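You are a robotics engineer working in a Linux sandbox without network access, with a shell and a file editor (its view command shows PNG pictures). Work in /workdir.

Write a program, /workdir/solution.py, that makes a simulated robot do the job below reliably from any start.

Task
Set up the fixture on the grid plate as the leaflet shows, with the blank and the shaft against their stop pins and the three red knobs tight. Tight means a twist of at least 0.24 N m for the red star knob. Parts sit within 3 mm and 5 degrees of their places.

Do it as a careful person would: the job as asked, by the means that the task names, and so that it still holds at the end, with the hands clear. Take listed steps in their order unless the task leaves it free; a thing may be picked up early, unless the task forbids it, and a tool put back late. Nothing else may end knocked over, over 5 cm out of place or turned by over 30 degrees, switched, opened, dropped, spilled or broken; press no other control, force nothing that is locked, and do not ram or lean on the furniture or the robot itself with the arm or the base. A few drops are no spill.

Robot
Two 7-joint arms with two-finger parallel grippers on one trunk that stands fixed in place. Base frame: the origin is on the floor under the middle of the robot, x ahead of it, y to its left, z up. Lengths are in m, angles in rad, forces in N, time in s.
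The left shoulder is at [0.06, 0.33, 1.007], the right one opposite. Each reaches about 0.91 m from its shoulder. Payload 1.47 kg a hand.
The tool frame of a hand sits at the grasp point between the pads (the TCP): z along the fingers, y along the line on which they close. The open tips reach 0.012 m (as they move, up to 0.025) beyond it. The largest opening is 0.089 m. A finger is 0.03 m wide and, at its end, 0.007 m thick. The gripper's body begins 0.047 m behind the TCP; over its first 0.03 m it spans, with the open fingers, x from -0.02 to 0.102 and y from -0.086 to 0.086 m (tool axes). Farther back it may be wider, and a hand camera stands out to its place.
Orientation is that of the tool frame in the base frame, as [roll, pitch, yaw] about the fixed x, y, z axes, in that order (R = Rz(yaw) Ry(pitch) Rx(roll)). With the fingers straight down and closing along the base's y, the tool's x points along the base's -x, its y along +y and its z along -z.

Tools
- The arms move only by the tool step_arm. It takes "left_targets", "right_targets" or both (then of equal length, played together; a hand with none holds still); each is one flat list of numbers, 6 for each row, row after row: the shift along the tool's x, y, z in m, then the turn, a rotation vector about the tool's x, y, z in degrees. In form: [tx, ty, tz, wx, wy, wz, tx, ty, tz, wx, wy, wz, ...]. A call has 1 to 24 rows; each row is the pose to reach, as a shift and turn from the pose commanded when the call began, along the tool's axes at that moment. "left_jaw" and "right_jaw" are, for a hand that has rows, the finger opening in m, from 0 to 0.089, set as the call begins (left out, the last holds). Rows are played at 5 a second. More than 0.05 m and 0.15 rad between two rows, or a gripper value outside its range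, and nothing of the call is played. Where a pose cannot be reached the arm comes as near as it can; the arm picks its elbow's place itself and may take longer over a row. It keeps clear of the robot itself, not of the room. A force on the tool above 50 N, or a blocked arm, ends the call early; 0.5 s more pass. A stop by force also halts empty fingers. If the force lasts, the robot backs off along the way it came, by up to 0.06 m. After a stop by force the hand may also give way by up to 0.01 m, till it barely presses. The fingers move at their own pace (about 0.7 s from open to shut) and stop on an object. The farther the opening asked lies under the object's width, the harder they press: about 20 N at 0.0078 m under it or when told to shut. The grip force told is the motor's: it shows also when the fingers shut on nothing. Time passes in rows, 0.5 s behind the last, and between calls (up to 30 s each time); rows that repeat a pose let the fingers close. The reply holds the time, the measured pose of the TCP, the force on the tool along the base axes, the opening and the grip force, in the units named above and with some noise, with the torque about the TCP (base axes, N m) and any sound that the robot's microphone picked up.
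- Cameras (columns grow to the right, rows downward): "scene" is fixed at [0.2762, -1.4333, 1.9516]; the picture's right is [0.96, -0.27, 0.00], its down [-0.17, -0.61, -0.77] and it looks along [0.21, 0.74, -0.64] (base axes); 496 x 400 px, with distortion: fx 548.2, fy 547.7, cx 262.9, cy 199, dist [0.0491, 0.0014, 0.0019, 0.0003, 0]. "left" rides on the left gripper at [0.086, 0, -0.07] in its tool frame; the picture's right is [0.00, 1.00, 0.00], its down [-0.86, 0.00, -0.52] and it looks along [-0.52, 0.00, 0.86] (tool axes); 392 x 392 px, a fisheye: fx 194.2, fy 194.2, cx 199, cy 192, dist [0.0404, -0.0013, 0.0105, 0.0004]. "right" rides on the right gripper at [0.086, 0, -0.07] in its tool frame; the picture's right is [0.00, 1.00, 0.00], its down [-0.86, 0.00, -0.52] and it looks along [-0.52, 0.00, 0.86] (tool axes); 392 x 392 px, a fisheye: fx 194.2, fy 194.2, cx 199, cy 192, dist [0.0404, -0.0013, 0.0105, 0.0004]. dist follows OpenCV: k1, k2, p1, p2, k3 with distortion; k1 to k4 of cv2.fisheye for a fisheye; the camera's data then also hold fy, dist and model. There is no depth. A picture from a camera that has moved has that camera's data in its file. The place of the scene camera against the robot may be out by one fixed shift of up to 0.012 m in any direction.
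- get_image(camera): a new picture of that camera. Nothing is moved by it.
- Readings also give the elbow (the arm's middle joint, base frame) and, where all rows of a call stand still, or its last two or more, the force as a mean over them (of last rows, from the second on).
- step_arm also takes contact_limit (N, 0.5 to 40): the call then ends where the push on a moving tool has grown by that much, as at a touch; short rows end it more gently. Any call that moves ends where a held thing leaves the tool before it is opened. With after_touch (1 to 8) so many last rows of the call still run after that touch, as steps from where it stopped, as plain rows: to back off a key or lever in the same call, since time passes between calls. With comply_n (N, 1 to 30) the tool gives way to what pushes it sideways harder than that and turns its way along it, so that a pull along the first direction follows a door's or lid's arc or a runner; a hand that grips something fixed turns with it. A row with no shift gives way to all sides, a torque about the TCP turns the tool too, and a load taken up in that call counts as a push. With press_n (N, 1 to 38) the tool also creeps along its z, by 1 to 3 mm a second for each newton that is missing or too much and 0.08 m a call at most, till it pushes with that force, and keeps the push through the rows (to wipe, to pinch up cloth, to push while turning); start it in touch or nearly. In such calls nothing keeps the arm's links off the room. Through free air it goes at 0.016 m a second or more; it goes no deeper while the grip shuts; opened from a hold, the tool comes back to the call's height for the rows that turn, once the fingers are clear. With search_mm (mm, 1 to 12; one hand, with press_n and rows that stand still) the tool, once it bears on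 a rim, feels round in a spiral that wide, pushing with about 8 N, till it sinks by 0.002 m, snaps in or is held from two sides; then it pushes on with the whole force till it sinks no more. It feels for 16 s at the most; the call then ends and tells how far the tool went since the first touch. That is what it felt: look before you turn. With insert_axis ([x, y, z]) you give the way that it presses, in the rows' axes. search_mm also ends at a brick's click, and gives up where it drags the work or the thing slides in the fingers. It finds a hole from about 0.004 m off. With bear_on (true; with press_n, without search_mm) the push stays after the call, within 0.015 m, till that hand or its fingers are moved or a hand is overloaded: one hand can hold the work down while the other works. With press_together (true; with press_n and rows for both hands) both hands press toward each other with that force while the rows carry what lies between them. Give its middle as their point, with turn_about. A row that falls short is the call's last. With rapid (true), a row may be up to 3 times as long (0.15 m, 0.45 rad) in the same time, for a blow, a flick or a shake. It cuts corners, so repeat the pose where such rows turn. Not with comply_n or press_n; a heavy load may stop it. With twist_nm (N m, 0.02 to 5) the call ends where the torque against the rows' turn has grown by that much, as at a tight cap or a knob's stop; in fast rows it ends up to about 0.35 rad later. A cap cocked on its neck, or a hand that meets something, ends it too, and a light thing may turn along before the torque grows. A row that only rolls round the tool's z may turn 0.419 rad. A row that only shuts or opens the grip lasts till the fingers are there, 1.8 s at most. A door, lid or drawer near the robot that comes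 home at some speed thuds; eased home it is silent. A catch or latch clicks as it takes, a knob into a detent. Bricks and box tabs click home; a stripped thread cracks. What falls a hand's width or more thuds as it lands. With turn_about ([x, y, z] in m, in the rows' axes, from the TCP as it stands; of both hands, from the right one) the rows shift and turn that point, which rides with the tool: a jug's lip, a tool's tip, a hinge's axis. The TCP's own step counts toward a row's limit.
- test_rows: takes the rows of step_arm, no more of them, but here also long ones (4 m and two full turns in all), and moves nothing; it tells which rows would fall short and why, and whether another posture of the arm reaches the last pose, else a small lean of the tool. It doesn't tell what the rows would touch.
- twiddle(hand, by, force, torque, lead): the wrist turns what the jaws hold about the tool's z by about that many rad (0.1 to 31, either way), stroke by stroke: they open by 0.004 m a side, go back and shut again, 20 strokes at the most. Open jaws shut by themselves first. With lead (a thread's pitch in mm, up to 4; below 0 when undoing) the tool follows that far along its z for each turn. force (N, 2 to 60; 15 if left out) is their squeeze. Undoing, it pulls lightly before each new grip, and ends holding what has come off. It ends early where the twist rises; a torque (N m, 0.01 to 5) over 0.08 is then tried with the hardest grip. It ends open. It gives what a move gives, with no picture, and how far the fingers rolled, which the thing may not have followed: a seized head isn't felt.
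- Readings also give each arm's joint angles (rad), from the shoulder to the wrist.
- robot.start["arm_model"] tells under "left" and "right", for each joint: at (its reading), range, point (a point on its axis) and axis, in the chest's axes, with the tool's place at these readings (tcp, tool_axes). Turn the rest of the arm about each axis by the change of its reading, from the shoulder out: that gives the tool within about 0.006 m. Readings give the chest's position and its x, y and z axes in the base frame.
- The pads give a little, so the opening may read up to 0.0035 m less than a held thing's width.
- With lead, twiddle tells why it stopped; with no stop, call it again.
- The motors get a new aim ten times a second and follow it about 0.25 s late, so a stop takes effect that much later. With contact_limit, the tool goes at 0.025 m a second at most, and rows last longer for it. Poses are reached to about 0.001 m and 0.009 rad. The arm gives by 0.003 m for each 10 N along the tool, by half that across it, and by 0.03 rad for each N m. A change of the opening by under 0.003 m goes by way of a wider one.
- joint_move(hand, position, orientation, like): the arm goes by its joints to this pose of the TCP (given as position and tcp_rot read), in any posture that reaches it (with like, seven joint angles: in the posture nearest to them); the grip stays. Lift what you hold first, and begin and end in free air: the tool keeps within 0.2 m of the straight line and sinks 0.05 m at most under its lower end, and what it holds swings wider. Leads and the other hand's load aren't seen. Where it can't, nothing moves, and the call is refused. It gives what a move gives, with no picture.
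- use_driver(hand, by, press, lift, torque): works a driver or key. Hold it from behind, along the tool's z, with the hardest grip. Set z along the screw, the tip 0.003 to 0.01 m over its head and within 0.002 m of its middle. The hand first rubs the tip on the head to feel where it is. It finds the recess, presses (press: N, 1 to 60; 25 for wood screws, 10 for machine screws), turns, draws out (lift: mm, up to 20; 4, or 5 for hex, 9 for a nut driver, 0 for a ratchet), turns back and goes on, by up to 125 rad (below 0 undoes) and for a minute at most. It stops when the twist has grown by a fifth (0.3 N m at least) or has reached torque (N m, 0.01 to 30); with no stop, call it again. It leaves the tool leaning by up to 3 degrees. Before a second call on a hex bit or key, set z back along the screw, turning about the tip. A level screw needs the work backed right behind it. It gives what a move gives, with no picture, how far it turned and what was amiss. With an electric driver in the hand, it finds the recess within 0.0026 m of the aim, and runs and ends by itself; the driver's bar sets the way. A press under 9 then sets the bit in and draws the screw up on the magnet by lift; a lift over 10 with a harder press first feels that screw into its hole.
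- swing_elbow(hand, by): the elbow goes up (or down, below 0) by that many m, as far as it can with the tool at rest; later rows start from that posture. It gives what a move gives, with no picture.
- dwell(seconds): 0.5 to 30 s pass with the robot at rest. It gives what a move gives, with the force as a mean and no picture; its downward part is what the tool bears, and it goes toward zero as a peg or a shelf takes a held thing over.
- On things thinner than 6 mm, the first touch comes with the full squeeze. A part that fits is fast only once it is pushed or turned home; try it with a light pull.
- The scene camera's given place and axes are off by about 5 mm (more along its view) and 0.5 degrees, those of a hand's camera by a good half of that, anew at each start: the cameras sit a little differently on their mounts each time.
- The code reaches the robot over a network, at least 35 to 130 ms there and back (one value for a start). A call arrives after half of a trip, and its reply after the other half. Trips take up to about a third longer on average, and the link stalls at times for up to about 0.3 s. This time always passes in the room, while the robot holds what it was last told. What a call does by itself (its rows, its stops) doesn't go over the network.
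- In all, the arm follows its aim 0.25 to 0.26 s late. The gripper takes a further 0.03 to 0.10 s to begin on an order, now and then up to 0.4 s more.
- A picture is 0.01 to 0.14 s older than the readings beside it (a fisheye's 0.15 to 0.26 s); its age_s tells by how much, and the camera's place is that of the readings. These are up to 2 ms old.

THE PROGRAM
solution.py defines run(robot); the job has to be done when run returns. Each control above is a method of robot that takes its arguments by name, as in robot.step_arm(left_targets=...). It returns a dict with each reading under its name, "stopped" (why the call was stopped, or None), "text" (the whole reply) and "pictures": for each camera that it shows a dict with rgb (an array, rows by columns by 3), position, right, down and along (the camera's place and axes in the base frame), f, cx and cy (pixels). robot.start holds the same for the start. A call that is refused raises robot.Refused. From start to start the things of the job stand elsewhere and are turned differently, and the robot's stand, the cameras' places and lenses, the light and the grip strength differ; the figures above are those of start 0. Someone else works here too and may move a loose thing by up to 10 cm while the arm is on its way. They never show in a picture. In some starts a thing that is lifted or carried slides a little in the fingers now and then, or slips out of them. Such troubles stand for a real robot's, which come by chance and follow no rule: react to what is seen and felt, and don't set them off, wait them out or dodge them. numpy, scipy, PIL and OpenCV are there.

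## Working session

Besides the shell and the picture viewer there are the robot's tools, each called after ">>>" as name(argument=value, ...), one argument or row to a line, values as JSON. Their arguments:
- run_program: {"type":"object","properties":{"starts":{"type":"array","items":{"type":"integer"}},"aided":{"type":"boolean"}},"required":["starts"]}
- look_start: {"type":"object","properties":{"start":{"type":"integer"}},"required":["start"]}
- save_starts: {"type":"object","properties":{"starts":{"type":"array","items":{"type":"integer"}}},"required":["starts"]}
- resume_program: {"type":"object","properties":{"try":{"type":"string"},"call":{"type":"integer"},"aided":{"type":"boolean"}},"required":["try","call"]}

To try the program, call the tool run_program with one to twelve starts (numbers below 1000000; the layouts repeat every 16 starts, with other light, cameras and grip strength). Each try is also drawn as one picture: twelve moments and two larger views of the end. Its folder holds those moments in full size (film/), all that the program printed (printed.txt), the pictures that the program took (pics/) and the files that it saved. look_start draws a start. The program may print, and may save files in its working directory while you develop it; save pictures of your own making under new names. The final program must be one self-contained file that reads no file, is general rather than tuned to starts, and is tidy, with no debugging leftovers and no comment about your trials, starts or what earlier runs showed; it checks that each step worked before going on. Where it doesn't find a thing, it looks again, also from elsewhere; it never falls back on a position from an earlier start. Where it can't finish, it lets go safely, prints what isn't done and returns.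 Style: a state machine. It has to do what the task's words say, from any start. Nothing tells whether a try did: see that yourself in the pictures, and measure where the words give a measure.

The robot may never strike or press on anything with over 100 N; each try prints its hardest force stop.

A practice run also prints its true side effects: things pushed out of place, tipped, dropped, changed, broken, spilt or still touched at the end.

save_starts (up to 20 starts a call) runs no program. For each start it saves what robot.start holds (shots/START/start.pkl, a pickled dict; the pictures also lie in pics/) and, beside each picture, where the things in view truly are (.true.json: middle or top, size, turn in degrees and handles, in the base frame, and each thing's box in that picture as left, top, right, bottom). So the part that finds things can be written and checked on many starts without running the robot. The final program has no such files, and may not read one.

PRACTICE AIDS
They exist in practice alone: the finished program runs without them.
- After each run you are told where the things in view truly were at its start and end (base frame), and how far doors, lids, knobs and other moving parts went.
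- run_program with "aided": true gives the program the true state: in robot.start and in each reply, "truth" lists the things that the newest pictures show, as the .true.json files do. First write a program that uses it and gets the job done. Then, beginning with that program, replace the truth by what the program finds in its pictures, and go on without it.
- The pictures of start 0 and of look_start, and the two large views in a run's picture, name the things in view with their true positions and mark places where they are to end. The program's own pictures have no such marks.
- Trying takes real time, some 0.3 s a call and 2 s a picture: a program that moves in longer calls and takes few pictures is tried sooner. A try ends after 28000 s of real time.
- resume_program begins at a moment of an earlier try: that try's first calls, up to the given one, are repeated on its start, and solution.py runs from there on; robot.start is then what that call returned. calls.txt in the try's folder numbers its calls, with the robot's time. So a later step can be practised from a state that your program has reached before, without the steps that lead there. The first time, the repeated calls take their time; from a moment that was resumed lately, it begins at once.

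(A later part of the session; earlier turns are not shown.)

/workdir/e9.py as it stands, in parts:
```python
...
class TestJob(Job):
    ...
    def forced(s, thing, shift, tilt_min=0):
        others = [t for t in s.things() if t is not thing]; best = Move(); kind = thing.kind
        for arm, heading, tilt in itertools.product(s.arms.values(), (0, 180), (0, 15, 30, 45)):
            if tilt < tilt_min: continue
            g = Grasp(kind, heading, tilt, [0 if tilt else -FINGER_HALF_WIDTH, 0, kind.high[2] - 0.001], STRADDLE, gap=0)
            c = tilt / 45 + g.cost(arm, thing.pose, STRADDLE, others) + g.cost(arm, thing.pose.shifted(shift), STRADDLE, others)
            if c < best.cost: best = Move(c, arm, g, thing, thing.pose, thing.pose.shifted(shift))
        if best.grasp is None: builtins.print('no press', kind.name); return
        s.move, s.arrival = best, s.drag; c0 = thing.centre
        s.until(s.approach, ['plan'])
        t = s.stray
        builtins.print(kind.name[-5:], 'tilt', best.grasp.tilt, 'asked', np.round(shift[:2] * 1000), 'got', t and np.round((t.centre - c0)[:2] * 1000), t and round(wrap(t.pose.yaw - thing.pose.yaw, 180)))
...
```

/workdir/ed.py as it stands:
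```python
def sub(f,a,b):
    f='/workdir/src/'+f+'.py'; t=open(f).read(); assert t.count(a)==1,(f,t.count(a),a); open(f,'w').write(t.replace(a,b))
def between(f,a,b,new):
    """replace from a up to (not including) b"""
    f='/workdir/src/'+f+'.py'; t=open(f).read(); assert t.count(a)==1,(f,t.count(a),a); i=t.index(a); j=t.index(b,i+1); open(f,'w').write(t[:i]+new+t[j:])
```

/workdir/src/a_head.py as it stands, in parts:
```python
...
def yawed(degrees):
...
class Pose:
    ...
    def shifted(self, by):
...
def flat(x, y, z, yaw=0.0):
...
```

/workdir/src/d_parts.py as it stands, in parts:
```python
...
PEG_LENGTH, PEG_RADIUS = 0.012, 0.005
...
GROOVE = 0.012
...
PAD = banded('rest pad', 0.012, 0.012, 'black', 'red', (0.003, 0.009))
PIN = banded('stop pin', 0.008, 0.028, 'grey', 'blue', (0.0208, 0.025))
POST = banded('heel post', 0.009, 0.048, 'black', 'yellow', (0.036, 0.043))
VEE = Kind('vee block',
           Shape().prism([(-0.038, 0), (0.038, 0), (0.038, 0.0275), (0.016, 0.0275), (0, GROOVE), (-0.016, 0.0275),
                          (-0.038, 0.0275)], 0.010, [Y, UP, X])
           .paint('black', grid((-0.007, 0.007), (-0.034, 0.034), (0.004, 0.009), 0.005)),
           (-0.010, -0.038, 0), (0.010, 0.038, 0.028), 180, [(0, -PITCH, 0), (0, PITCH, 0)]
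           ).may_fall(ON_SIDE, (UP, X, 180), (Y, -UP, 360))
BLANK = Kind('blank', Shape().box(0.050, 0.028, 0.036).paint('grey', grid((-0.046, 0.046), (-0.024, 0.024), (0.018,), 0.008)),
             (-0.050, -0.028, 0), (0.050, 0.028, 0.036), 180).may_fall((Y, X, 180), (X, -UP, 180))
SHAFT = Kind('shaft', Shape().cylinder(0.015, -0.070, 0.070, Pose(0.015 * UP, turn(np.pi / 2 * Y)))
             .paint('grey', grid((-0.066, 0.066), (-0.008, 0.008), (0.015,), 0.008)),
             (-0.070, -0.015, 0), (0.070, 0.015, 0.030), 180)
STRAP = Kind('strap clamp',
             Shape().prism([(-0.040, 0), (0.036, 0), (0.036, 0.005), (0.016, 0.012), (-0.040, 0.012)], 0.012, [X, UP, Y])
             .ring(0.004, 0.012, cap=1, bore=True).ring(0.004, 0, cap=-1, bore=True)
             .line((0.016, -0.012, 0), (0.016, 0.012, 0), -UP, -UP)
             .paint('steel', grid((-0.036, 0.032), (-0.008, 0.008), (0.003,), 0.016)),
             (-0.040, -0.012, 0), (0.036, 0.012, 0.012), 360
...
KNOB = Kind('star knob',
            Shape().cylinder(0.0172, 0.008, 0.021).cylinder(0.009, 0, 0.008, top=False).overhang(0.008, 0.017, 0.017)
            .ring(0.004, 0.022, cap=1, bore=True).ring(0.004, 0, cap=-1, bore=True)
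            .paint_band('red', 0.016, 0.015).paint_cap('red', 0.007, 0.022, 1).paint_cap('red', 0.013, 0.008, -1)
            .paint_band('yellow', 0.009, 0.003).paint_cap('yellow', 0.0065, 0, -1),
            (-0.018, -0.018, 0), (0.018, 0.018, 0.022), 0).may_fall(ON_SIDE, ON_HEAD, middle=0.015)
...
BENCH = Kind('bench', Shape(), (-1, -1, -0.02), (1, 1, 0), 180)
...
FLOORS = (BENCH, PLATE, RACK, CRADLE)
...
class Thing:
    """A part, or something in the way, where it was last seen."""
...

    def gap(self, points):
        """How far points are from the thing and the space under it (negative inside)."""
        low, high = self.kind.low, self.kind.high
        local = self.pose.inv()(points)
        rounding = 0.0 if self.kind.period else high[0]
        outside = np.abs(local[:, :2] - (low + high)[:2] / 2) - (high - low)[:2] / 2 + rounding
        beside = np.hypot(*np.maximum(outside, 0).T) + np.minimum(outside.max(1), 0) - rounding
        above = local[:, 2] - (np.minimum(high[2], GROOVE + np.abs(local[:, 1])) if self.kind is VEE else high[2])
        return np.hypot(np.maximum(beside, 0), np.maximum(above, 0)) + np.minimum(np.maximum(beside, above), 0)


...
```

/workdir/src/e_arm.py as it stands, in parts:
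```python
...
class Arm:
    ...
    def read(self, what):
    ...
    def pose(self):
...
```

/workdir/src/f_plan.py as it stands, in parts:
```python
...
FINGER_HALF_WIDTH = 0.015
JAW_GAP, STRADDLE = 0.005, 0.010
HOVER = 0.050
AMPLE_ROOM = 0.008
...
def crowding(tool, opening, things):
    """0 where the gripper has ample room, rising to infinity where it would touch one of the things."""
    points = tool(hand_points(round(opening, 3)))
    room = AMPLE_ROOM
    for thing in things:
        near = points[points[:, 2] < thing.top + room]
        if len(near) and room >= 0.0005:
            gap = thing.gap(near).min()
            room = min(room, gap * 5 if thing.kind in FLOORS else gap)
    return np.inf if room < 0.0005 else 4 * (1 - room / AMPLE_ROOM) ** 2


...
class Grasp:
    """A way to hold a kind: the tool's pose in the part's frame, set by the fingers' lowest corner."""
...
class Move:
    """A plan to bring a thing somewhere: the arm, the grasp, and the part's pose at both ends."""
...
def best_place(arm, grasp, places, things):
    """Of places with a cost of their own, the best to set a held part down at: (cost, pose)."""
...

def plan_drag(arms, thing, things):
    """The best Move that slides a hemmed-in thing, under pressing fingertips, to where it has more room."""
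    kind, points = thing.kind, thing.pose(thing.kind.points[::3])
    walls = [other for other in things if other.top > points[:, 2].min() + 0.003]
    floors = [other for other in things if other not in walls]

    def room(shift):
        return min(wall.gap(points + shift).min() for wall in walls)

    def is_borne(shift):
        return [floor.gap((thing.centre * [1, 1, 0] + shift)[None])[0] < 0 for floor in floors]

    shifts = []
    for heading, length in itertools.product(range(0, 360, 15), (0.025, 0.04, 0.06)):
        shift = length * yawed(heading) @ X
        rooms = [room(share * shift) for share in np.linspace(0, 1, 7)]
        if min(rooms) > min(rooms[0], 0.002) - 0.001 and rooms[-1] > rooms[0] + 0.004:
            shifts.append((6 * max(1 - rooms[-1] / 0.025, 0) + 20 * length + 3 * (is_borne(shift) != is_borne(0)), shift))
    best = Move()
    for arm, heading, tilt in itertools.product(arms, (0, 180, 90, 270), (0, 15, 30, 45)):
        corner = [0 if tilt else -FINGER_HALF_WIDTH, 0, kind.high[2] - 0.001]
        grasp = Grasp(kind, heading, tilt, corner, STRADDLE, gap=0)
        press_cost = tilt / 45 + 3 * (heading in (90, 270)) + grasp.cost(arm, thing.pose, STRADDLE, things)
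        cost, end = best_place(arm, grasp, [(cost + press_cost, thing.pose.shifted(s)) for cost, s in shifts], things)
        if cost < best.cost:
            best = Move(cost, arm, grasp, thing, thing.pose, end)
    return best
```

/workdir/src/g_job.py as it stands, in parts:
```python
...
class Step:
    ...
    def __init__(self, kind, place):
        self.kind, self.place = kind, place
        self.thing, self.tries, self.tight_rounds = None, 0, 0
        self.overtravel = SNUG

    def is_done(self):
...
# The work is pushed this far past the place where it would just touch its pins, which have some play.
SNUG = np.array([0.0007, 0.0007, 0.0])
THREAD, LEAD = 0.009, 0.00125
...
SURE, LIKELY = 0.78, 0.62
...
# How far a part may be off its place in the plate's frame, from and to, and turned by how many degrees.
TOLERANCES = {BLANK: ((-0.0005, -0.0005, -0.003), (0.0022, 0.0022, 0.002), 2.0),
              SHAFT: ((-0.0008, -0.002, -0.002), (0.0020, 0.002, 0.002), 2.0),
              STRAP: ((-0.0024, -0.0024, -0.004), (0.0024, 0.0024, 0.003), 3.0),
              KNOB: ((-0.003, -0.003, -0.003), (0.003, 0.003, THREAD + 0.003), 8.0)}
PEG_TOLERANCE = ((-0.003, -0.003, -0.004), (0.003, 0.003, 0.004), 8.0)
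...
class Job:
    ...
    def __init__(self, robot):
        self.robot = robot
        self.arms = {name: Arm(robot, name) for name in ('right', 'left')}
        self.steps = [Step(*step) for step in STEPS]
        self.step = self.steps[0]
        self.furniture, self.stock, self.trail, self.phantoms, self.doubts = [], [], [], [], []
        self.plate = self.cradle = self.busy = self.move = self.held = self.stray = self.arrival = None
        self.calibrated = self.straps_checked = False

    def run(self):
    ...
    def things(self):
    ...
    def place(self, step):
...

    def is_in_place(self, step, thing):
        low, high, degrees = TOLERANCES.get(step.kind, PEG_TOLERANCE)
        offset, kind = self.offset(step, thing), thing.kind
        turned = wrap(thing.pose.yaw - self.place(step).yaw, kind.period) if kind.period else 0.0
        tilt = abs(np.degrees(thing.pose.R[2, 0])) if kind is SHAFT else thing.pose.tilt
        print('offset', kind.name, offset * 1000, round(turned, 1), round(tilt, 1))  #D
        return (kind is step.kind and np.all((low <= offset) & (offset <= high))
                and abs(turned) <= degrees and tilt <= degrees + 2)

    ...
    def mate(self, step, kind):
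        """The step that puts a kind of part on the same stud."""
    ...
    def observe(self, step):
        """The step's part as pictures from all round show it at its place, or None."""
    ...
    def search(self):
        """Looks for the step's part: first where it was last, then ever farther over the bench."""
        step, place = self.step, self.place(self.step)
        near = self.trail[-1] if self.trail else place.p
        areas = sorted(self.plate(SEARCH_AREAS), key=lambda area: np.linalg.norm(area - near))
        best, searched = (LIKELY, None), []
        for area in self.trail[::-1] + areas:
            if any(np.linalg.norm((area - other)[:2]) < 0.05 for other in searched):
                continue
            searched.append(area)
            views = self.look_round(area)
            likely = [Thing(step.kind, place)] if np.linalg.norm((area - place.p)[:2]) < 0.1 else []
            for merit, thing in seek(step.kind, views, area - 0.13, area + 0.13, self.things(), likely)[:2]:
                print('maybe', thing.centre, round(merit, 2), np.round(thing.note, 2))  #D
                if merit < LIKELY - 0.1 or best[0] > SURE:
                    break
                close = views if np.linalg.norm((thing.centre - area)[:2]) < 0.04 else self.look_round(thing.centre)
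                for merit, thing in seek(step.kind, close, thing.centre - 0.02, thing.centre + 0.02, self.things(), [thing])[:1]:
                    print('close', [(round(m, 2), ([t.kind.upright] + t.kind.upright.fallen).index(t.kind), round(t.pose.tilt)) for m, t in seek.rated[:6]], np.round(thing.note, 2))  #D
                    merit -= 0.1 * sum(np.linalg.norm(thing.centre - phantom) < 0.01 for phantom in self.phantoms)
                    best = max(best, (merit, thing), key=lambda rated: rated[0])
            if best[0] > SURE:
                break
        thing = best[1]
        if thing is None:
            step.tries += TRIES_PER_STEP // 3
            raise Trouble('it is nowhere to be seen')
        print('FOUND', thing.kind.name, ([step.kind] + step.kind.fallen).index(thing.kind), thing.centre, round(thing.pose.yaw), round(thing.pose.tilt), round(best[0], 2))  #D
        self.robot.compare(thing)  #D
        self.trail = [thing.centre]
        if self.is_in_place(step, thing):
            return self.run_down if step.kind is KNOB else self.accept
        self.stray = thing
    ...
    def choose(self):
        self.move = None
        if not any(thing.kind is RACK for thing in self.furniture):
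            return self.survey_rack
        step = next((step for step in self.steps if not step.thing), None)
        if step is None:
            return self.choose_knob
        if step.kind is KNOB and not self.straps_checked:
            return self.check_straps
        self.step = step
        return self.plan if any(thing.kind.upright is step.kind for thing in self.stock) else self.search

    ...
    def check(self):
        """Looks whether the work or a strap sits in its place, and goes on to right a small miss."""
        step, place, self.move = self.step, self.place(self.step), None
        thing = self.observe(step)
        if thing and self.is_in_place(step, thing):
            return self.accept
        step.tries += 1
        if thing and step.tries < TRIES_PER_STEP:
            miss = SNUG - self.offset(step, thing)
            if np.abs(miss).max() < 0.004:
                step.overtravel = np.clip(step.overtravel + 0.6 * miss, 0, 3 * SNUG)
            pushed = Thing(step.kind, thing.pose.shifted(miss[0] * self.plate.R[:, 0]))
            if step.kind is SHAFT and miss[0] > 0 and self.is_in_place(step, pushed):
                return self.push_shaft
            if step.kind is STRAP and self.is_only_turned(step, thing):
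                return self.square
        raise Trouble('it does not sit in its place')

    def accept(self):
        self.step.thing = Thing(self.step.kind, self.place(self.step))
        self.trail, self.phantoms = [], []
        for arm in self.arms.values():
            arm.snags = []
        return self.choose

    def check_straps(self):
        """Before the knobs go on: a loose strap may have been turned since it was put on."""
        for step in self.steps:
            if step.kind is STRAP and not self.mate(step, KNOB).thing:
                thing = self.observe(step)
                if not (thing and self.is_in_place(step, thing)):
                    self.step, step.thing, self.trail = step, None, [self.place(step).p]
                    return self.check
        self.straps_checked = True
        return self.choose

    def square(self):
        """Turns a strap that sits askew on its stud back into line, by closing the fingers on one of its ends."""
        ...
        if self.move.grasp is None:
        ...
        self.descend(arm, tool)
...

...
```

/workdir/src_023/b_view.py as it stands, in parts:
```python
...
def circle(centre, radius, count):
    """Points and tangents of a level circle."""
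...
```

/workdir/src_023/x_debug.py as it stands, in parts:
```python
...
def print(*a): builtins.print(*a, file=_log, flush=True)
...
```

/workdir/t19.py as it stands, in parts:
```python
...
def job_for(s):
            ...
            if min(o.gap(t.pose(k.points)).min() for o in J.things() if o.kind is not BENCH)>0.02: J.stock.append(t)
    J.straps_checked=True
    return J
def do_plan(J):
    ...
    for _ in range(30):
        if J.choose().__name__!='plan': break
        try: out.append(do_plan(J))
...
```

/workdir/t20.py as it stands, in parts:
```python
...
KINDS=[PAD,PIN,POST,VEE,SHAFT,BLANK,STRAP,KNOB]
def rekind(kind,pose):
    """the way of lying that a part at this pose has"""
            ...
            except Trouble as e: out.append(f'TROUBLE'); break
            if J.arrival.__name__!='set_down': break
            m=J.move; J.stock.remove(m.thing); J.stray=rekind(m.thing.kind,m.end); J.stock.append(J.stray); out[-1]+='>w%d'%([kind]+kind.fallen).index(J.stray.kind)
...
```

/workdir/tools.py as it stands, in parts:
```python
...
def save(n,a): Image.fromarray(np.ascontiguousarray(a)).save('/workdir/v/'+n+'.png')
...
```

```bash
cd /workdir && cat > /tmp/p3.py <<'EOF'
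from ed import *
# floors: only the height over them counts less
sub('d_parts','''    def gap(self, points):
        """How far points are from the thing and the space under it (negative inside)."""
''','''    def gap(self, points, height_scale=1.0):
        """How far points are from the thing and the space under it (negative inside)."""
''')
sub('d_parts','''        above = local[:, 2] - (np.minimum(high[2], GROOVE + np.abs(local[:, 1])) if self.kind is VEE else high[2])
''','''        top = np.minimum(high[2], GROOVE + np.abs(local[:, 1])) if self.kind is VEE else high[2]
        above = height_scale * (local[:, 2] - top)
''')
sub('f_plan','''            gap = thing.gap(near).min()
            room = min(room, gap * 5 if thing.kind in FLOORS else gap)
''','''            room = min(room, thing.gap(near, 5 if thing.kind in FLOORS else 1).min())
''')
between('f_plan','def plan_drag(','    best = Move()\n    for arm, heading, tilt in itertools.product(arms, (0, 180, 90, 270)','''def drag_shifts(thing, things):
    """The shifts of a hand that presses on a thing which would give the thing more room: (cost, shift)."""
    kind, points, across = thing.kind, thing.pose(thing.kind.points[::3]), thing.pose.R[:, 1]
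    rolls = kind is SHAFT or (kind.period and not kind.upright.period)
    walls = [other for other in things if other.top > points[:, 2].min() + 0.003]

    def floors_under(shift):
        return [other for other in things
                if other not in walls and other.gap((thing.centre * [1, 1, 0] + shift)[None])[0] < 0]

    for heading, length in itertools.product(range(0, 360, 15), (0.028, 0.042, 0.060)):
        shift = length * yawed(heading) @ X
        rolled = shift @ across / 2 if rolls else 0.0
        moved = shift - rolled * across
        rooms = [min(wall.gap(points + share * moved).min() for wall in walls) for share in np.linspace(0, 1, 7)]
        if abs(rolled) < 0.015 and min(rooms) > min(rooms[0], 0.002) - 0.001 and rooms[-1] > rooms[0] + 0.004:
            yield 6 * max(1 - rooms[-1] / 0.025, 0) + 20 * length + 3 * (floors_under(moved) != floors_under(0)), shift


def plan_drag(arms, thing, things):
    """The best Move that slides or rolls a hemmed-in thing, under pressing fingertips, to where it has more room."""
    kind, shifts = thing.kind, list(drag_shifts(thing, things))
''')
sub('g_job','''        self.overtravel = SNUG
''','''        self.overtravel = SNUG * (2 if kind is SHAFT else 1)
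''')
sub('g_job',"SNUG = np.array([0.0007, 0.0007, 0.0])","SNUG = np.array([0.00055, 0.00055, 0.0])")
sub('g_job',"0, 3 * SNUG)","0, 4.5 * SNUG)")
sub('g_job',"{BLANK: ((-0.0005, -0.0005, -0.003)","{BLANK: ((-0.0003, -0.0004, -0.003)")
sub('g_job',"SHAFT: ((-0.0008, -0.002","SHAFT: ((-0.0005, -0.002")
sub('g_job','''    def is_in_place(self, step, thing):
        low, high, degrees = TOLERANCES.get(step.kind, PEG_TOLERANCE)
''','''    def is_in_place(self, step, thing):
        """A part that has been found in place before gets a little more leeway, for the pictures' scatter."""
        low, high, degrees = TOLERANCES.get(step.kind, PEG_TOLERANCE)
        low, high = np.array([low, high]) + [[-0.0004], [0.0004]] * np.array(step.thing is not None)
''')
sub('g_job','''        if step.kind is KNOB and not self.straps_checked:
            return self.check_straps
''','''        if self.unsettled and not self.stray and step.kind in (STRAP, KNOB):
            return self.check_loose_parts
''')
between('g_job','    def check_straps(self):','    def square(','''    def check_loose_parts(self):
        """The work or a strap that no knob holds yet may have been nudged since it was put in place."""
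        clamped = [self.mate(step, STRAP) for step in self.steps if step.kind is KNOB and step.thing]
        for step in self.steps:
            if step.thing and step not in clamped and (step.kind is STRAP or step.kind in (SHAFT, BLANK) and not clamped):
                thing = self.observe(step)
                if not (thing and self.is_in_place(step, thing)):
                    self.step, step.thing, self.trail = step, None, [self.place(step).p]
                    return self.check
        self.unsettled = False
        return self.choose

''')
sub('g_job',"self.calibrated = self.straps_checked = False","self.calibrated = self.unsettled = False")
sub('g_job',"        self.straps_checked = False\n","        self.unsettled = True\n")
sub('g_job','''        self.trail, self.phantoms = [], []
''','''        self.trail, self.phantoms = [], []
        self.unsettled |= all(bool(step.thing) == (step.kind is not KNOB) for step in self.steps)
''')
sub('g_job','''        best, searched = (LIKELY, None), []
        for area in self.trail[::-1] + areas:
''','''        best, searched = (LIKELY, None), []
        for count, area in enumerate(self.trail[::-1] + areas, 1):
''')
sub('g_job','''            if best[0] > SURE:
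                break
        thing = best[1]
''','''            if best[0] > SURE - 0.07 * (count == len(self.trail)):
                break
        thing = best[1]
''')
EOF
PYTHONPATH=$PYTHONPATH:/workdir python3 /tmp/p3.py && sed -i 's/J.straps_checked=True/J.check_loose_parts=J.plan/' t19.py && sed -i "s/if J.choose().__name__!='plan': break/J.unsettled=False\n        if J.choose().__name__!='plan': break/" t19.py && (python3 t19.py 0 1 2 3 4 5 6 7 > /tmp/a.txt & python3 t19.py 8 9 10 11 12 13 14 15 > /tmp/b.txt; wait; cat /tmp/a.txt /tmp/b.txt | sed 's/([0-9]s)//g; s/:inse//g; s/:slip//g; s/:scre//g; s/:lay_//g; s/\/t[-0-9]*//g')
```

```text
0 pad:l0.2 pad:r0.2 pad:l0.8 pin:r0.2 pin:r0.8 pin:l0.5 pin:l0.5 post:l1.0 post:r0.4 post:l0.0 block:l4.3RELAY block:r2.4 block:l0.4 shaft:r3.0 blank:r0.4 clamp:r2.1 clamp:r0.9 clamp:l0.2 knob:r1.7 knob:r0.9 knob:r0.9
1 pad:l0.2 pad:r0.3 pad:l0.8 pin:r0.2 pin:r0.8 pin:l0.5 pin:l0.5 post:l1.0 post:r0.7 post:l0.0 block:l4.3RELAY block:r2.4 block:l0.4 shaft:r2.7 blank:r0.4 clamp:r1.8 clamp:r1.0 clamp:l0.4 knob:r1.7 knob:r0.9 knob:r0.9
2 pad:l0.2 pad:r0.3 pad:l0.8 pin:r0.2 pin:r0.8 pin:l0.5 pin:l0.5 post:l1.0 post:r0.7 post:l0.0 block:l4.3RELAY block:r2.4 block:l0.5 shaft:r2.7 blank:r0.4 clamp:r1.9 clamp:r0.9 clamp:r0.7 knob:r1.7 knob:r0.9 knob:r0.9
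3 pad:l0.2 pad:l0.6 pad:l0.8 pin:r0.2 pin:r0.8 pin:l0.5 pin:l0.5 post:l1.0 post:r0.6 post:l0.0 block:l4.3RELAY block:r2.4 block:l0.4 shaft:r2.8 blank:r0.4 clamp:r2.0 clamp:r0.9 clamp:r0.6 knob:r1.7 knob:r0.9 knob:r0.9
4 pad:l0.2 pad:r0.3 pad:l0.8 pin:r0.2 pin:r0.8 pin:l0.5 pin:l0.5 post:l1.0 post:r0.6 post:l0.0 block:l4.3RELAY block:r2.4 block:l0.4 shaft:r2.8 blank:r0.4 clamp:r1.8 clamp:r1.0 clamp:r0.6 knob:r1.7 knob:r0.9 knob:r0.9
5 pad:l0.2 pad:l0.6 pad:l0.8 pin:r0.2 pin:r0.8 pin:l0.5 pin:l0.5 post:l1.0 post:r0.7 post:l0.0 block:l4.3RELAY block:r2.4 block:l0.4 shaft:r2.7 blank:r0.4 clamp:r2.1 clamp:r1.0 clamp:r0.7 knob:r1.7 knob:r0.9 knob:r0.9
6 pad:l0.2 pad:r0.3 pad:l0.8 pin:r0.2 pin:r0.8 pin:l0.5 pin:l0.5 post:l1.0 post:r0.7 post:l0.0 block:l4.4RELAY block:r2.4 block:l0.5 shaft:r2.8 blank:r1.0 clamp:r2.0 clamp:r1.0 clamp:r0.7 knob:r1.7 knob:r0.9 knob:r0.9
7 pad:l0.2 pad:l0.6 pad:l0.8 pin:r0.2 pin:r0.8 pin:l0.5 pin:l0.5 post:l1.0 post:r0.7 post:l0.0 block:l4.3RELAY block:r2.4 block:l0.4 shaft:r2.8 blank:r0.4 clamp:r1.9 clamp:r1.0 clamp:r0.9 knob:r1.7 knob:r0.9 knob:r0.9
8 pad:l0.2 pad:r0.3 pad:l0.8 pin:r0.2 pin:r0.8 pin:l0.5 pin:l0.5 post:l1.0 post:r0.7 post:l0.0 block:l4.3RELAY block:r2.4 block:l0.5 shaft:r3.2 blank:r0.4 clamp:r2.0 clamp:r1.0 clamp:r0.7 knob:r1.7 knob:r0.9 knob:r0.9
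9 pad:l0.2 pad:r0.2 pad:l0.8 pin:r0.2 pin:r0.8 pin:l0.5 pin:l0.5 post:l1.0 post:r0.6 post:l0.0 block:l4.3RELAY block:r2.4 block:l0.4 shaft:r3.0 blank:r0.4 clamp:r2.1 clamp:r0.9 clamp:l0.4 knob:r1.7 knob:r0.9 knob:r0.9
10 pad:l0.2 pad:r0.6 pad:l0.8 pin:r0.2 pin:r0.8 pin:l0.5 pin:l0.5 post:l1.0 post:r0.7 post:l0.0 block:l4.3RELAY block:r2.4 block:l0.4 shaft:r2.7 blank:r0.7 clamp:r2.1 clamp:r0.9 clamp:r0.6 knob:r1.7 knob:r0.9 knob:r0.9
11 pad:l0.2 pad:r0.5 pad:l0.8 pin:r0.2 pin:r0.8 pin:l0.5 pin:l0.5 post:l1.0 post:r0.6 post:l0.0 block:l4.3RELAY block:r2.4 block:l0.4 shaft:r2.9 blank:r0.4 clamp:r2.2 clamp:r0.9 clamp:r0.6 knob:r1.7 knob:r0.9 knob:r0.9
12 pad:l0.2 pad:l0.6 pad:l0.8 pin:r0.2 pin:r0.8 pin:l0.5 pin:l0.5 post:l1.0 post:r0.9 post:l0.0 block:l4.3RELAY block:r2.4 block:l0.4 shaft:r2.7 blank:r0.4 clamp:r1.8 clamp:r0.9 clamp:r1.0 knob:r1.7 knob:r0.9 knob:r0.9
13 pad:l0.2 pad:r0.4 pad:l0.8 pin:r0.2 pin:r0.8 pin:l0.5 pin:l0.5 post:l1.0 post:r0.7 post:l0.0 block:l4.3RELAY block:r2.4 block:l0.4 shaft:r3.1 blank:r0.4 clamp:r1.8 clamp:r1.1 clamp:r0.7 knob:r1.7 knob:r0.9 knob:r0.9
14 pad:l0.2 pad:r0.4 pad:l0.8 pin:r0.2 pin:r0.8 pin:l0.5 pin:l0.5 post:l1.0 post:r0.7 post:l0.0 block:l4.3RELAY block:r2.4 block:l0.4 shaft:r3.0 blank:r0.4 clamp:r2.5 clamp:r2.9 clamp:r0.7 knob:r1.7 knob:r0.9 knob:r0.9
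15 pad:l0.2 pad:r0.3 pad:l0.8 pin:r0.2 pin:r0.8 pin:l0.5 pin:l0.5 post:l1.0 post:r0.6 post:l0.0 block:l4.3RELAY block:r2.4 block:l0.4 shaft:r4.6 blank:r0.4 clamp:r1.9 clamp:r0.9 clamp:r0.9 knob:r1.7 knob:r0.9 knob:r0.9
```

```bash
cd /workdir && cat > t29.py <<'EOF'
# planner test with hemmed-in parts
from t20 import *
rng=np.random.default_rng(int(sys.argv[1]))
for kind in KINDS:
    for wi,w in enumerate([kind]+kind.fallen):
      for rep in range(int(sys.argv[2])):
        s=rng.integers(16); J=job_for(s)
        idx=[k for k,st in enumerate(J.steps) if st.kind is kind]; k0=rng.choice(idx)
        for st in J.steps[:k0]: J.stock.remove(next(t for t in J.stock if t.kind is st.kind)); st.thing=Thing(st.kind,J.place(st))
        J.step=J.steps[k0]
        src_=next(t for t in J.stock if t.kind is kind); J.stock.remove(src_)
        def room(t,floor): return min(o.gap(t.pose(w.points)).min() for o in J.things() if o is not floor and o.kind is not BENCH)
        for _ in range(5000):
            a=rng.uniform(0,1); c=src_.pose.p*(1-a)+J.place(J.step).p*a+rng.normal(0,0.025,3)
            if c[0]<0.53: continue
            floor=max((f for f in J.furniture if f.kind in FLOORS and f.gap(np.array([[c[0],c[1],0.7]]))[0]<0),key=lambda f:f.top)
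            t=Thing(w,flat(c[0],c[1],floor.top+PEG_LENGTH*bool(w.pegs),rng.choice([rng.uniform(0,360),90*rng.integers(4)+rng.normal(0,4)])))
            if 0<room(t,floor)<0.002: break
        J.stray=t; J.stock.append(t); out=[]
        for _ in range(9):
            try: out.append(do_plan(J))
            except Trouble as e: out.append(f'TROUBLE'); break
            m=J.move; nm=J.arrival.__name__
            if nm not in('set_down','drag'): break
            J.stock.remove(m.thing)
            if nm=='drag':
                d=m.end.p-m.start.p; k=m.thing.kind; y=m.start.R[:,1]
                if k is SHAFT or (k.period and not k.upright.period): d=d-d@y*y/2
                J.stray=Thing(k,m.start.shifted(d))
            else: J.stray=rekind(m.thing.kind,m.end)
            J.stock.append(J.stray); out[-1]+='>w%d'%([kind]+kind.fallen).index(J.stray.kind)
        print(kind.name[-5:],k0,'w',wi,'L',s,floor.kind.name,t.pose.p[:2],round(t.pose.yaw),' '.join(o.split(':',1)[-1] for o in out),flush=True)
EOF
(timeout 570 python3 t29.py 1 3 > /tmp/a.txt 2>&1 & timeout 570 python3 t29.py 2 3 > /tmp/b.txt 2>&1; wait); cat /tmp/a.txt /tmp/b.txt | wc -l; cat /tmp/a.txt /tmp/b.txt | grep "TROUBLE\|drag\|Error\|line" | sed 's/([0-9]s)//g' | cut -c1-170
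```

```text
150
t pad 1 w 1 L 13 rack [0.706 0.19 ] 172 drag:l10.5/t45>w1 set_:l3.9/t-0>w1 set_:r0.2/t66>w0 inse:r0.1/t15
t pad 0 w 2 L 4 bench [0.69  0.085] 1 TROUBLE
p pin 5 w 1 L 8 rack [0.727 0.2  ] 77 TROUBLE
 post 7 w 1 L 10 bench [0.82  0.075] 2 TROUBLE
shaft 12 w 0 L 6 plate [ 0.78  -0.216] 99 drag:r7.4/t15>w0 TROUBLE
blank 13 w 0 L 0 bench [ 0.833 -0.275] 96 drag:r4.2/t30>w0 drag:r4.2/t30>w0 drag:r4.2/t30>w0 drag:r4.2/t30>w0 drag:r4.2/t30>w0 drag:r5.5/t45>w0 drag:r6.9/t45>w0 TROUBLE
blank 13 w 1 L 0 plate [ 0.786 -0.177] -92 drag:r4.5/t30>w1 drag:r4.2/t30>w1 drag:r7.2/t30>w1 drag:r4.2/t30>w1 drag:r4.2/t30>w1 drag:r4.2/t30>w1 drag:r4.2/t30>w1 drag:r4.
 knob 19 w 1 L 10 plate [ 0.69  -0.166] -3 TROUBLE
t pad 2 w 1 L 4 bench [0.691 0.081] 33 TROUBLE
t pad 2 w 2 L 9 bench [0.654 0.077] -79 drag:l5.4/t15>w2 TROUBLE
p pin 4 w 1 L 11 plate [0.724 0.007] 59 drag:r2.7/t30>w1 set_:l0.9/t15>w1 set_:r0.2/t66>w0 inse:r0.8/t40
p pin 5 w 2 L 4 bench [0.749 0.074] 81 drag:l6.4/t30>w2 set_:l3.8/t35>w2 set_:r0.3/t66>w1 set_:r0.2/t66>w0 inse:l0.5/t35
shaft 12 w 0 L 12 bench [ 0.79  -0.365] -41 drag:r6.7/t45>w0 set_:r5.9/t15>w0 lay_:r2.7/t15
shaft 12 w 0 L 2 plate [ 0.776 -0.159] -90 drag:r8.9/t30>w0 TROUBLE
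blank 13 w 0 L 5 bench [ 0.794 -0.276] -86 drag:r4.2/t15>w0 drag:r3.9/t15>w0 lay_:r4.8/t15
clamp 14 w 1 L 12 plate [ 0.768 -0.041] -178 TROUBLE
```

```bash
cd /workdir && cat > /tmp/p4.py <<'EOF'
from ed import *
t=open('/workdir/src/f_plan.py').read(); i=t.index('def drag_shifts(')
open('/workdir/src/f_plan.py','w').write(t[:i]+'''def drag_shifts(arms, thing, things):
    """The shifts of a hand pressing on a thing that give it more room or bring it nearer: (cost, shift)."""
    kind, points, across = thing.kind, thing.pose(thing.kind.points[::3]), thing.pose.R[:, 1]
    rolls = kind is SHAFT or (kind.period and not kind.upright.period)
    walls = [other for other in things if other.top > points[:, 2].min() + 0.003]

    def room(shift):
        return min(wall.gap(points + shift).min() for wall in walls)

    def awkwardness(shift):
        distance = min(np.linalg.norm((thing.centre + shift - arm.shoulder)[:2]) for arm in arms)
        return 6 * max(1 - room(shift) / 0.025, 0) + 60 * max(distance - 0.70, 0)

    def floors_under(shift):
        return [other for other in things
                if other not in walls and other.gap((thing.centre * [1, 1, 0] + shift)[None])[0] < 0]

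    for heading, length in itertools.product(range(0, 360, 15), (0.028, 0.042, 0.060)):
        shift = length * yawed(heading) @ X
        rolled = shift @ across / 2 if rolls else 0.0
        moved = shift - rolled * across
        gain = awkwardness(0) - awkwardness(moved)
        tightest = min(room(share * moved) for share in np.linspace(0, 1, 7))
        if abs(rolled) < 0.015 and gain > 0.3 and tightest > min(room(0), 0.002) - 0.0015:
            yield max(6 - gain, 0) + 20 * length + 2 * (floors_under(moved) != floors_under(0)), shift


def plan_drag(arms, thing, things):
    """The best Move that slides or rolls a thing, under pressing fingertips, to where it can be grasped."""
    kind, shifts, best = thing.kind, list(drag_shifts(arms, thing, things)), Move()
    for arm, heading, tilt, share in itertools.product(arms, (0, 180, 90, 270), (0, 15, 30, 45), (0, 0.6)):
        if share and (heading in (90, 270) or np.ptp(kind.points[:, 0]) < 0.06):
            continue
        corner = [-share * kind.high[0] - FINGER_HALF_WIDTH * (tilt == 0), 0, kind.high[2] - 0.001]
        grasp = Grasp(kind, heading, tilt, corner, STRADDLE, gap=0)
        press_cost = tilt / 45 + 2 * share + 3 * (heading in (90, 270)) + grasp.cost(arm, thing.pose, STRADDLE, things)
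        cost, end = best_place(arm, grasp, [(cost + press_cost, thing.pose.shifted(s)) for cost, s in shifts], things)
        if cost < best.cost:
            best = Move(cost, arm, grasp, thing, thing.pose, end)
    return best
''')
sub('f_plan',"0.005, 0.010\nHOVER","0.005, 0.006\nHOVER")
EOF
PYTHONPATH=$PYTHONPATH:/workdir python3 /tmp/p4.py && (timeout 570 python3 t29.py 1 3 > /tmp/a.txt 2>&1 & timeout 570 python3 t29.py 2 3 > /tmp/b.txt 2>&1; wait); cat /tmp/a.txt /tmp/b.txt | wc -l; cat /tmp/a.txt /tmp/b.txt | grep "TROUBLE\|drag\|Error\|line" | sed 's/([0-9]s)//g' | cut -c1-170
```

```text
150
t pad 1 w 1 L 13 rack [0.706 0.19 ] 172 drag:l10.9/t45>w1 set_:l3.9/t-0>w1 set_:r0.2/t66>w0 inse:r0.1/t15
t pad 0 w 2 L 4 bench [0.69  0.085] 1 TROUBLE
p pin 5 w 1 L 8 rack [0.727 0.2  ] 77 TROUBLE
 post 7 w 1 L 10 bench [0.82  0.075] 2 TROUBLE
shaft 12 w 0 L 6 plate [ 0.78  -0.216] 99 drag:r6.2/t15>w0 drag:r9.0/t15>w0 set_:r5.3/t25>w0 lay_:r2.8/t25
blank 13 w 0 L 0 bench [ 0.833 -0.275] 96 drag:r4.2/t30>w0 drag:r7.4/t30>w0 lay_:r2.8/t35
blank 13 w 1 L 0 plate [ 0.786 -0.177] -92 drag:r5.0/t30>w1 drag:r10.0/t30>w1 set_:r3.2/t66>w2 set_:r0.8/t-0>w2 set_:r0.8/t-0>w2 set_:r0.8/t-0>w2 set_:r0.8/t-0>w2 set_:r0
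 knob 19 w 1 L 10 plate [ 0.69  -0.166] -3 TROUBLE
t pad 2 w 1 L 4 bench [0.691 0.081] 33 TROUBLE
t pad 2 w 2 L 9 bench [0.654 0.077] -79 drag:l5.6/t15>w2 TROUBLE
p pin 4 w 1 L 11 plate [0.724 0.007] 59 drag:r2.7/t30>w1 set_:l0.9/t15>w1 set_:r0.2/t66>w0 inse:r0.8/t40
p pin 5 w 2 L 4 bench [0.749 0.074] 81 drag:l8.0/t30>w2 set_:l3.8/t35>w2 set_:r0.3/t66>w1 set_:r0.2/t66>w0 inse:l0.5/t35
shaft 12 w 0 L 12 bench [ 0.79  -0.365] -41 drag:r4.8/t15>w0 set_:r5.9/t15>w0 lay_:r2.7/t15
shaft 12 w 0 L 2 plate [ 0.776 -0.159] -90 drag:r9.8/t30>w0 drag:r10.1/t30>w0 TROUBLE
blank 13 w 0 L 5 bench [ 0.794 -0.276] -86 drag:r4.1/t15>w0 drag:r8.5/t15>w0 lay_:r2.1/t20
clamp 14 w 1 L 12 plate [ 0.768 -0.041] -178 drag:r9.3/t15>w1 drag:r6.3/t15>w1 set_:r2.4/t15>w1 set_:r0.4/t66>w2 set_:r0.6/t66>w0 slip:l1.7/t35
```

```bash
cd /workdir && cat /tmp/a.txt /tmp/b.txt | grep "^blank\|^block" | sed 's/([0-9]s)//g' | cut -c1-150 | head -50; cat > t30.py <<'EOF'
from t20 import *
cases=[(1-1+0,4,PAD,2,0.69,0.085,1),(5,8,PIN,1,0.727,0.2,77),(7,10,POST,1,0.82,0.075,2),(19,10,KNOB,1,0.69,-0.166,-3),(2,4,PAD,1,0.691,0.081,33),(2,9,PAD,2,0.654,0.077,-79)]
ims=[]
for k0,s,kind,wi,x,y,yaw in cases:
    J=job_for(s); w=([kind]+kind.fallen)[wi]
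    for st in J.steps[:k0]: J.stock.remove(next(t for t in J.stock if t.kind is st.kind)); st.thing=Thing(st.kind,J.place(st))
    floor=max((f for f in J.furniture if f.kind in FLOORS and f.gap(np.array([[x,y,0.7]]))[0]<0),key=lambda f:f.top)
    t=Thing(w,flat(x,y,floor.top,yaw)); T=J.things(); arms=list(J.arms.values())
    sh=list(drag_shifts(arms,t,T)); pc=[]
    for arm,h,tl in itertools.product(arms,(0,180,90,270),(0,15,30,45)):
        gr=Grasp(w,h,tl,[-FINGER_HALF_WIDTH*(tl==0),0,w.high[2]-0.001],STRADDLE,gap=0); pc.append(gr.cost(arm,t.pose,STRADDLE,T))
    builtins.print(kind.name,len(sh),sorted(np.round(pc,1))[:4])
    im=np.full((400,400,3),255,np.uint8)
    for o in T+[t]:
        if o.kind is BENCH: continue
        P=o.pose(o.kind.points) if len(o.kind.points) else o.corners
        for p in P:
            u,v=200-(p[1]-y)*2000,200-(p[0]-x)*2000
            cv2.circle(im,(int(u),int(v)),1 if len(o.kind.points) else 3,(255,0,0) if o is t else (0,0,0),-1)
    ims.append(im)
save('a',np.vstack([np.hstack(ims[:3]),np.hstack(ims[3:])]))
EOF
python3 t30.py
```

```text
block 10 w 0 L 11 bench [0.798 0.16 ] 157 set_:l1.8/t25>w0 inse:r2.2/t8
block 10 w 0 L 1 rack [0.696 0.306] 44 set_:l0.4/t-0>w0 inse:r2.1/t8
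block 11 w 0 L 8 plate [0.711 0.053] -3 inse:r0.9/t25
block 11 w 1 L 1 bench [0.751 0.108] -102 set_:l3.3/t35>w1 set_:r0.2/t66>w0 inse:r0.3/t8
block 11 w 1 L 7 plate [ 0.694 -0.099] -2 set_:l2.1/t45>w1 set_:r0.2/t66>w0 inse:r0.3/t8
block 11 w 1 L 15 plate [ 0.654 -0.033] 76 set_:r2.0/t35>w1 set_:l1.3/t66>w0 inse:r0.3/t8
block 10 w 2 L 12 bench [0.749 0.106] 103 set_:l2.9/t25>w2 set_:r0.4/t66>w1 set_:l1.4/t15>w1 set_:l1.3/t66>w0 inse:r2.1/t8
block 10 w 2 L 12 rack [0.748 0.209] 170 set_:l2.0/t15>w2 set_:r0.4/t66>w1 set_:l1.4/t15>w1 set_:l1.3/t66>w0 inse:r2.1/t8
block 11 w 2 L 7 plate [0.718 0.032] -2 set_:l2.6/t15>w2 set_:r0.4/t66>w1 set_:l1.4/t15>w1 set_:l1.3/t66>w0 inse:r0.3/t8
block 11 w 3 L 11 plate [ 0.729 -0.083] -91 set_:r0.9/t25>w3 set_:l0.7/t66>w0 inse:l0.4/t35
block 10 w 3 L 11 rack [0.759 0.113] 33 set_:l0.9/t25>w3 set_:r0.4/t66>w0 inse:r2.1/t8
block 11 w 3 L 5 plate [ 0.71  -0.125] -3 set_:r2.4/t-0>w3 set_:r0.4/t66>w0 inse:r0.3/t8
blank 13 w 0 L 0 bench [ 0.833 -0.275] 96 drag:r4.2/t30>w0 drag:r7.4/t30>w0 lay_:r2.8/t35
blank 13 w 0 L 11 bench [ 0.816 -0.263] 25 lay_:r2.8/t40
blank 13 w 0 L 5 bench [ 0.813 -0.271] -25 lay_:r2.4/t20
blank 13 w 1 L 0 plate [ 0.786 -0.177] -92 drag:r5.0/t30>w1 drag:r10.0/t30>w1 set_:r3.2/t66>w2 set_:r0.8/t-0>w2 set_:r0.8/t-0>w2 set_:r0.8/t-0>w2 set_
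blank 13 w 1 L 0 plate [ 0.763 -0.009] -42 set_:r9.5/t55>w1 set_:r0.4/t66>w2 set_:r0.8/t-0>w2 set_:r0.8/t-0>w2 set_:r0.8/t-0>w2 set_:r0.8/t-0>w2 set_:
blank 13 w 1 L 4 bench [ 0.837 -0.251] -126 set_:r1.0/t66>w2 set_:r0.8/t-0>w2 set_:r0.8/t-0>w2 set_:r0.8/t-0>w2 set_:r0.8/t-0>w2 set_:r0.8/t-0>w2 set_
blank 13 w 2 L 13 bench [ 0.775 -0.253] -180 set_:r0.8/t15>w2 set_:r0.8/t-0>w2 set_:r0.8/t-0>w2 set_:r0.8/t-0>w2 set_:r0.8/t-0>w2 set_:r0.8/t-0>w2 set
blank 13 w 2 L 0 bench [ 0.843 -0.251] 22 set_:r1.0/t35>w2 set_:r0.8/t-0>w2 set_:r0.8/t-0>w2 set_:r0.8/t-0>w2 set_:r0.8/t-0>w2 set_:r0.8/t-0>w2 set_:r
blank 13 w 2 L 15 plate [0.741 0.041] 84 set_:r1.1/t35>w2 set_:r0.8/t-0>w2 set_:r0.8/t-0>w2 set_:r0.8/t-0>w2 set_:r0.8/t-0>w2 set_:r0.8/t-0>w2 set_:r0
block 10 w 0 L 12 plate [ 0.754 -0.055] -115 inse:r4.4/t20
block 11 w 0 L 10 plate [ 0.685 -0.058] -64 inse:l0.9/t35
block 11 w 0 L 14 plate [ 0.686 -0.001] 31 inse:r0.7/t35
block 11 w 1 L 6 bench [0.788 0.109] 62 set_:l1.3/t25>w1 set_:l1.3/t66>w0 inse:r0.3/t8
block 11 w 1 L 15 plate [0.761 0.06 ] 91 set_:l5.5/t25>w1 set_:l1.3/t66>w0 inse:r0.3/t8
block 10 w 1 L 11 plate [ 0.713 -0.059] 54 set_:r1.7/t15>w1 set_:l1.3/t66>w0 inse:r2.1/t8
block 11 w 2 L 11 plate [ 0.73  -0.061] 91 set_:r2.8/t25>w2 set_:l1.3/t66>w1 set_:r1.9/t15>w1 set_:r0.2/t66>w0 inse:r0.3/t8
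block 11 w 2 L 7 plate [0.712 0.032] -176 set_:l2.6/t15>w2 set_:r0.4/t66>w1 set_:l1.4/t15>w1 set_:l1.3/t66>w0 inse:r0.3/t8
block 11 w 2 L 2 plate [ 0.729 -0.084] 178 set_:r5.7/t15>w2 set_:l1.3/t66>w1 set_:r1.9/t15>w1 set_:r0.2/t66>w0 inse:r0.3/t8
block 10 w 3 L 9 plate [ 0.736 -0.046] -90 set_:r0.8/t15>w3 set_:l0.7/t66>w0 inse:r2.2/t8
block 10 w 3 L 15 bench [0.769 0.301] 2 set_:l0.6/t15>w3 set_:r0.4/t66>w0 inse:r2.1/t8
block 11 w 3 L 11 plate [0.697 0.06 ] 6 set_:l1.0/t25>w3 set_:r0.4/t66>w0 inse:r0.3/t8
blank 13 w 0 L 3 plate [ 0.748 -0.031] 179 set_:l4.0/t35>w0 lay_:l2.2/t15
blank 13 w 0 L 2 plate [ 0.8   -0.178] -2 lay_:r0.7/t20
blank 13 w 0 L 5 bench [ 0.794 -0.276] -86 drag:r4.1/t15>w0 drag:r8.5/t15>w0 lay_:r2.1/t20
blank 13 w 1 L 8 plate [ 0.747 -0.182] -9 set_:r2.8/t15>w1 set_:r0.4/t66>w2 set_:r0.8/t-0>w2 set_:r0.8/t-0>w2 set_:r0.8/t-0>w2 set_:r0.8/t-0>w2 set_:r
blank 13 w 1 L 10 bench [ 0.854 -0.242] -177 set_:r1.4/t35>w1 set_:r0.4/t66>w2 set_:r0.8/t-0>w2 set_:r0.8/t-0>w2 set_:r0.8/t-0>w2 set_:r0.8/t-0>w2 set
blank 13 w 1 L 0 bench [ 0.8   -0.279] -71 set_:r5.6/t45>w1 set_:r0.4/t66>w2 set_:r0.8/t-0>w2 set_:r0.8/t-0>w2 set_:r0.8/t-0>w2 set_:r0.8/t-0>w2 set_:
blank 13 w 2 L 15 plate [ 0.738 -0.198] -89 set_:r1.6/t35>w2 set_:r0.8/t-0>w2 set_:r0.8/t-0>w2 set_:r0.8/t-0>w2 set_:r0.8/t-0>w2 set_:r0.8/t-0>w2 set_
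blank 13 w 2 L 2 plate [ 0.718 -0.023] 101 set_:r0.8/t15>w2 set_:r0.8/t-0>w2 set_:r0.8/t-0>w2 set_:r0.8/t-0>w2 set_:r0.8/t-0>w2 set_:r0.8/t-0>w2 set_:
blank 13 w 2 L 3 bench [ 0.819 -0.254] -176 set_:r0.9/t25>w2 set_:r0.8/t-0>w2 set_:r0.8/t-0>w2 set_:r0.8/t-0>w2 set_:r0.8/t-0>w2 set_:r0.8/t-0>w2 set_
rest pad 0 [np.float64(0.0), np.float64(0.0), np.float64(0.0), np.float64(0.1)]
stop pin 12 [np.float64(inf), np.float64(inf), np.float64(inf), np.float64(inf)]
heel post 21 [np.float64(inf), np.float64(inf), np.float64(inf), np.float64(inf)]
star knob 14 [np.float64(inf), np.float64(inf), np.float64(inf), np.float64(inf)]
rest pad 1 [np.float64(0.0), np.float64(0.1), np.float64(0.2), np.float64(0.7)]
rest pad 3 [np.float64(0.2), np.float64(0.2), np.float64(0.4), np.float64(1.3)]
```

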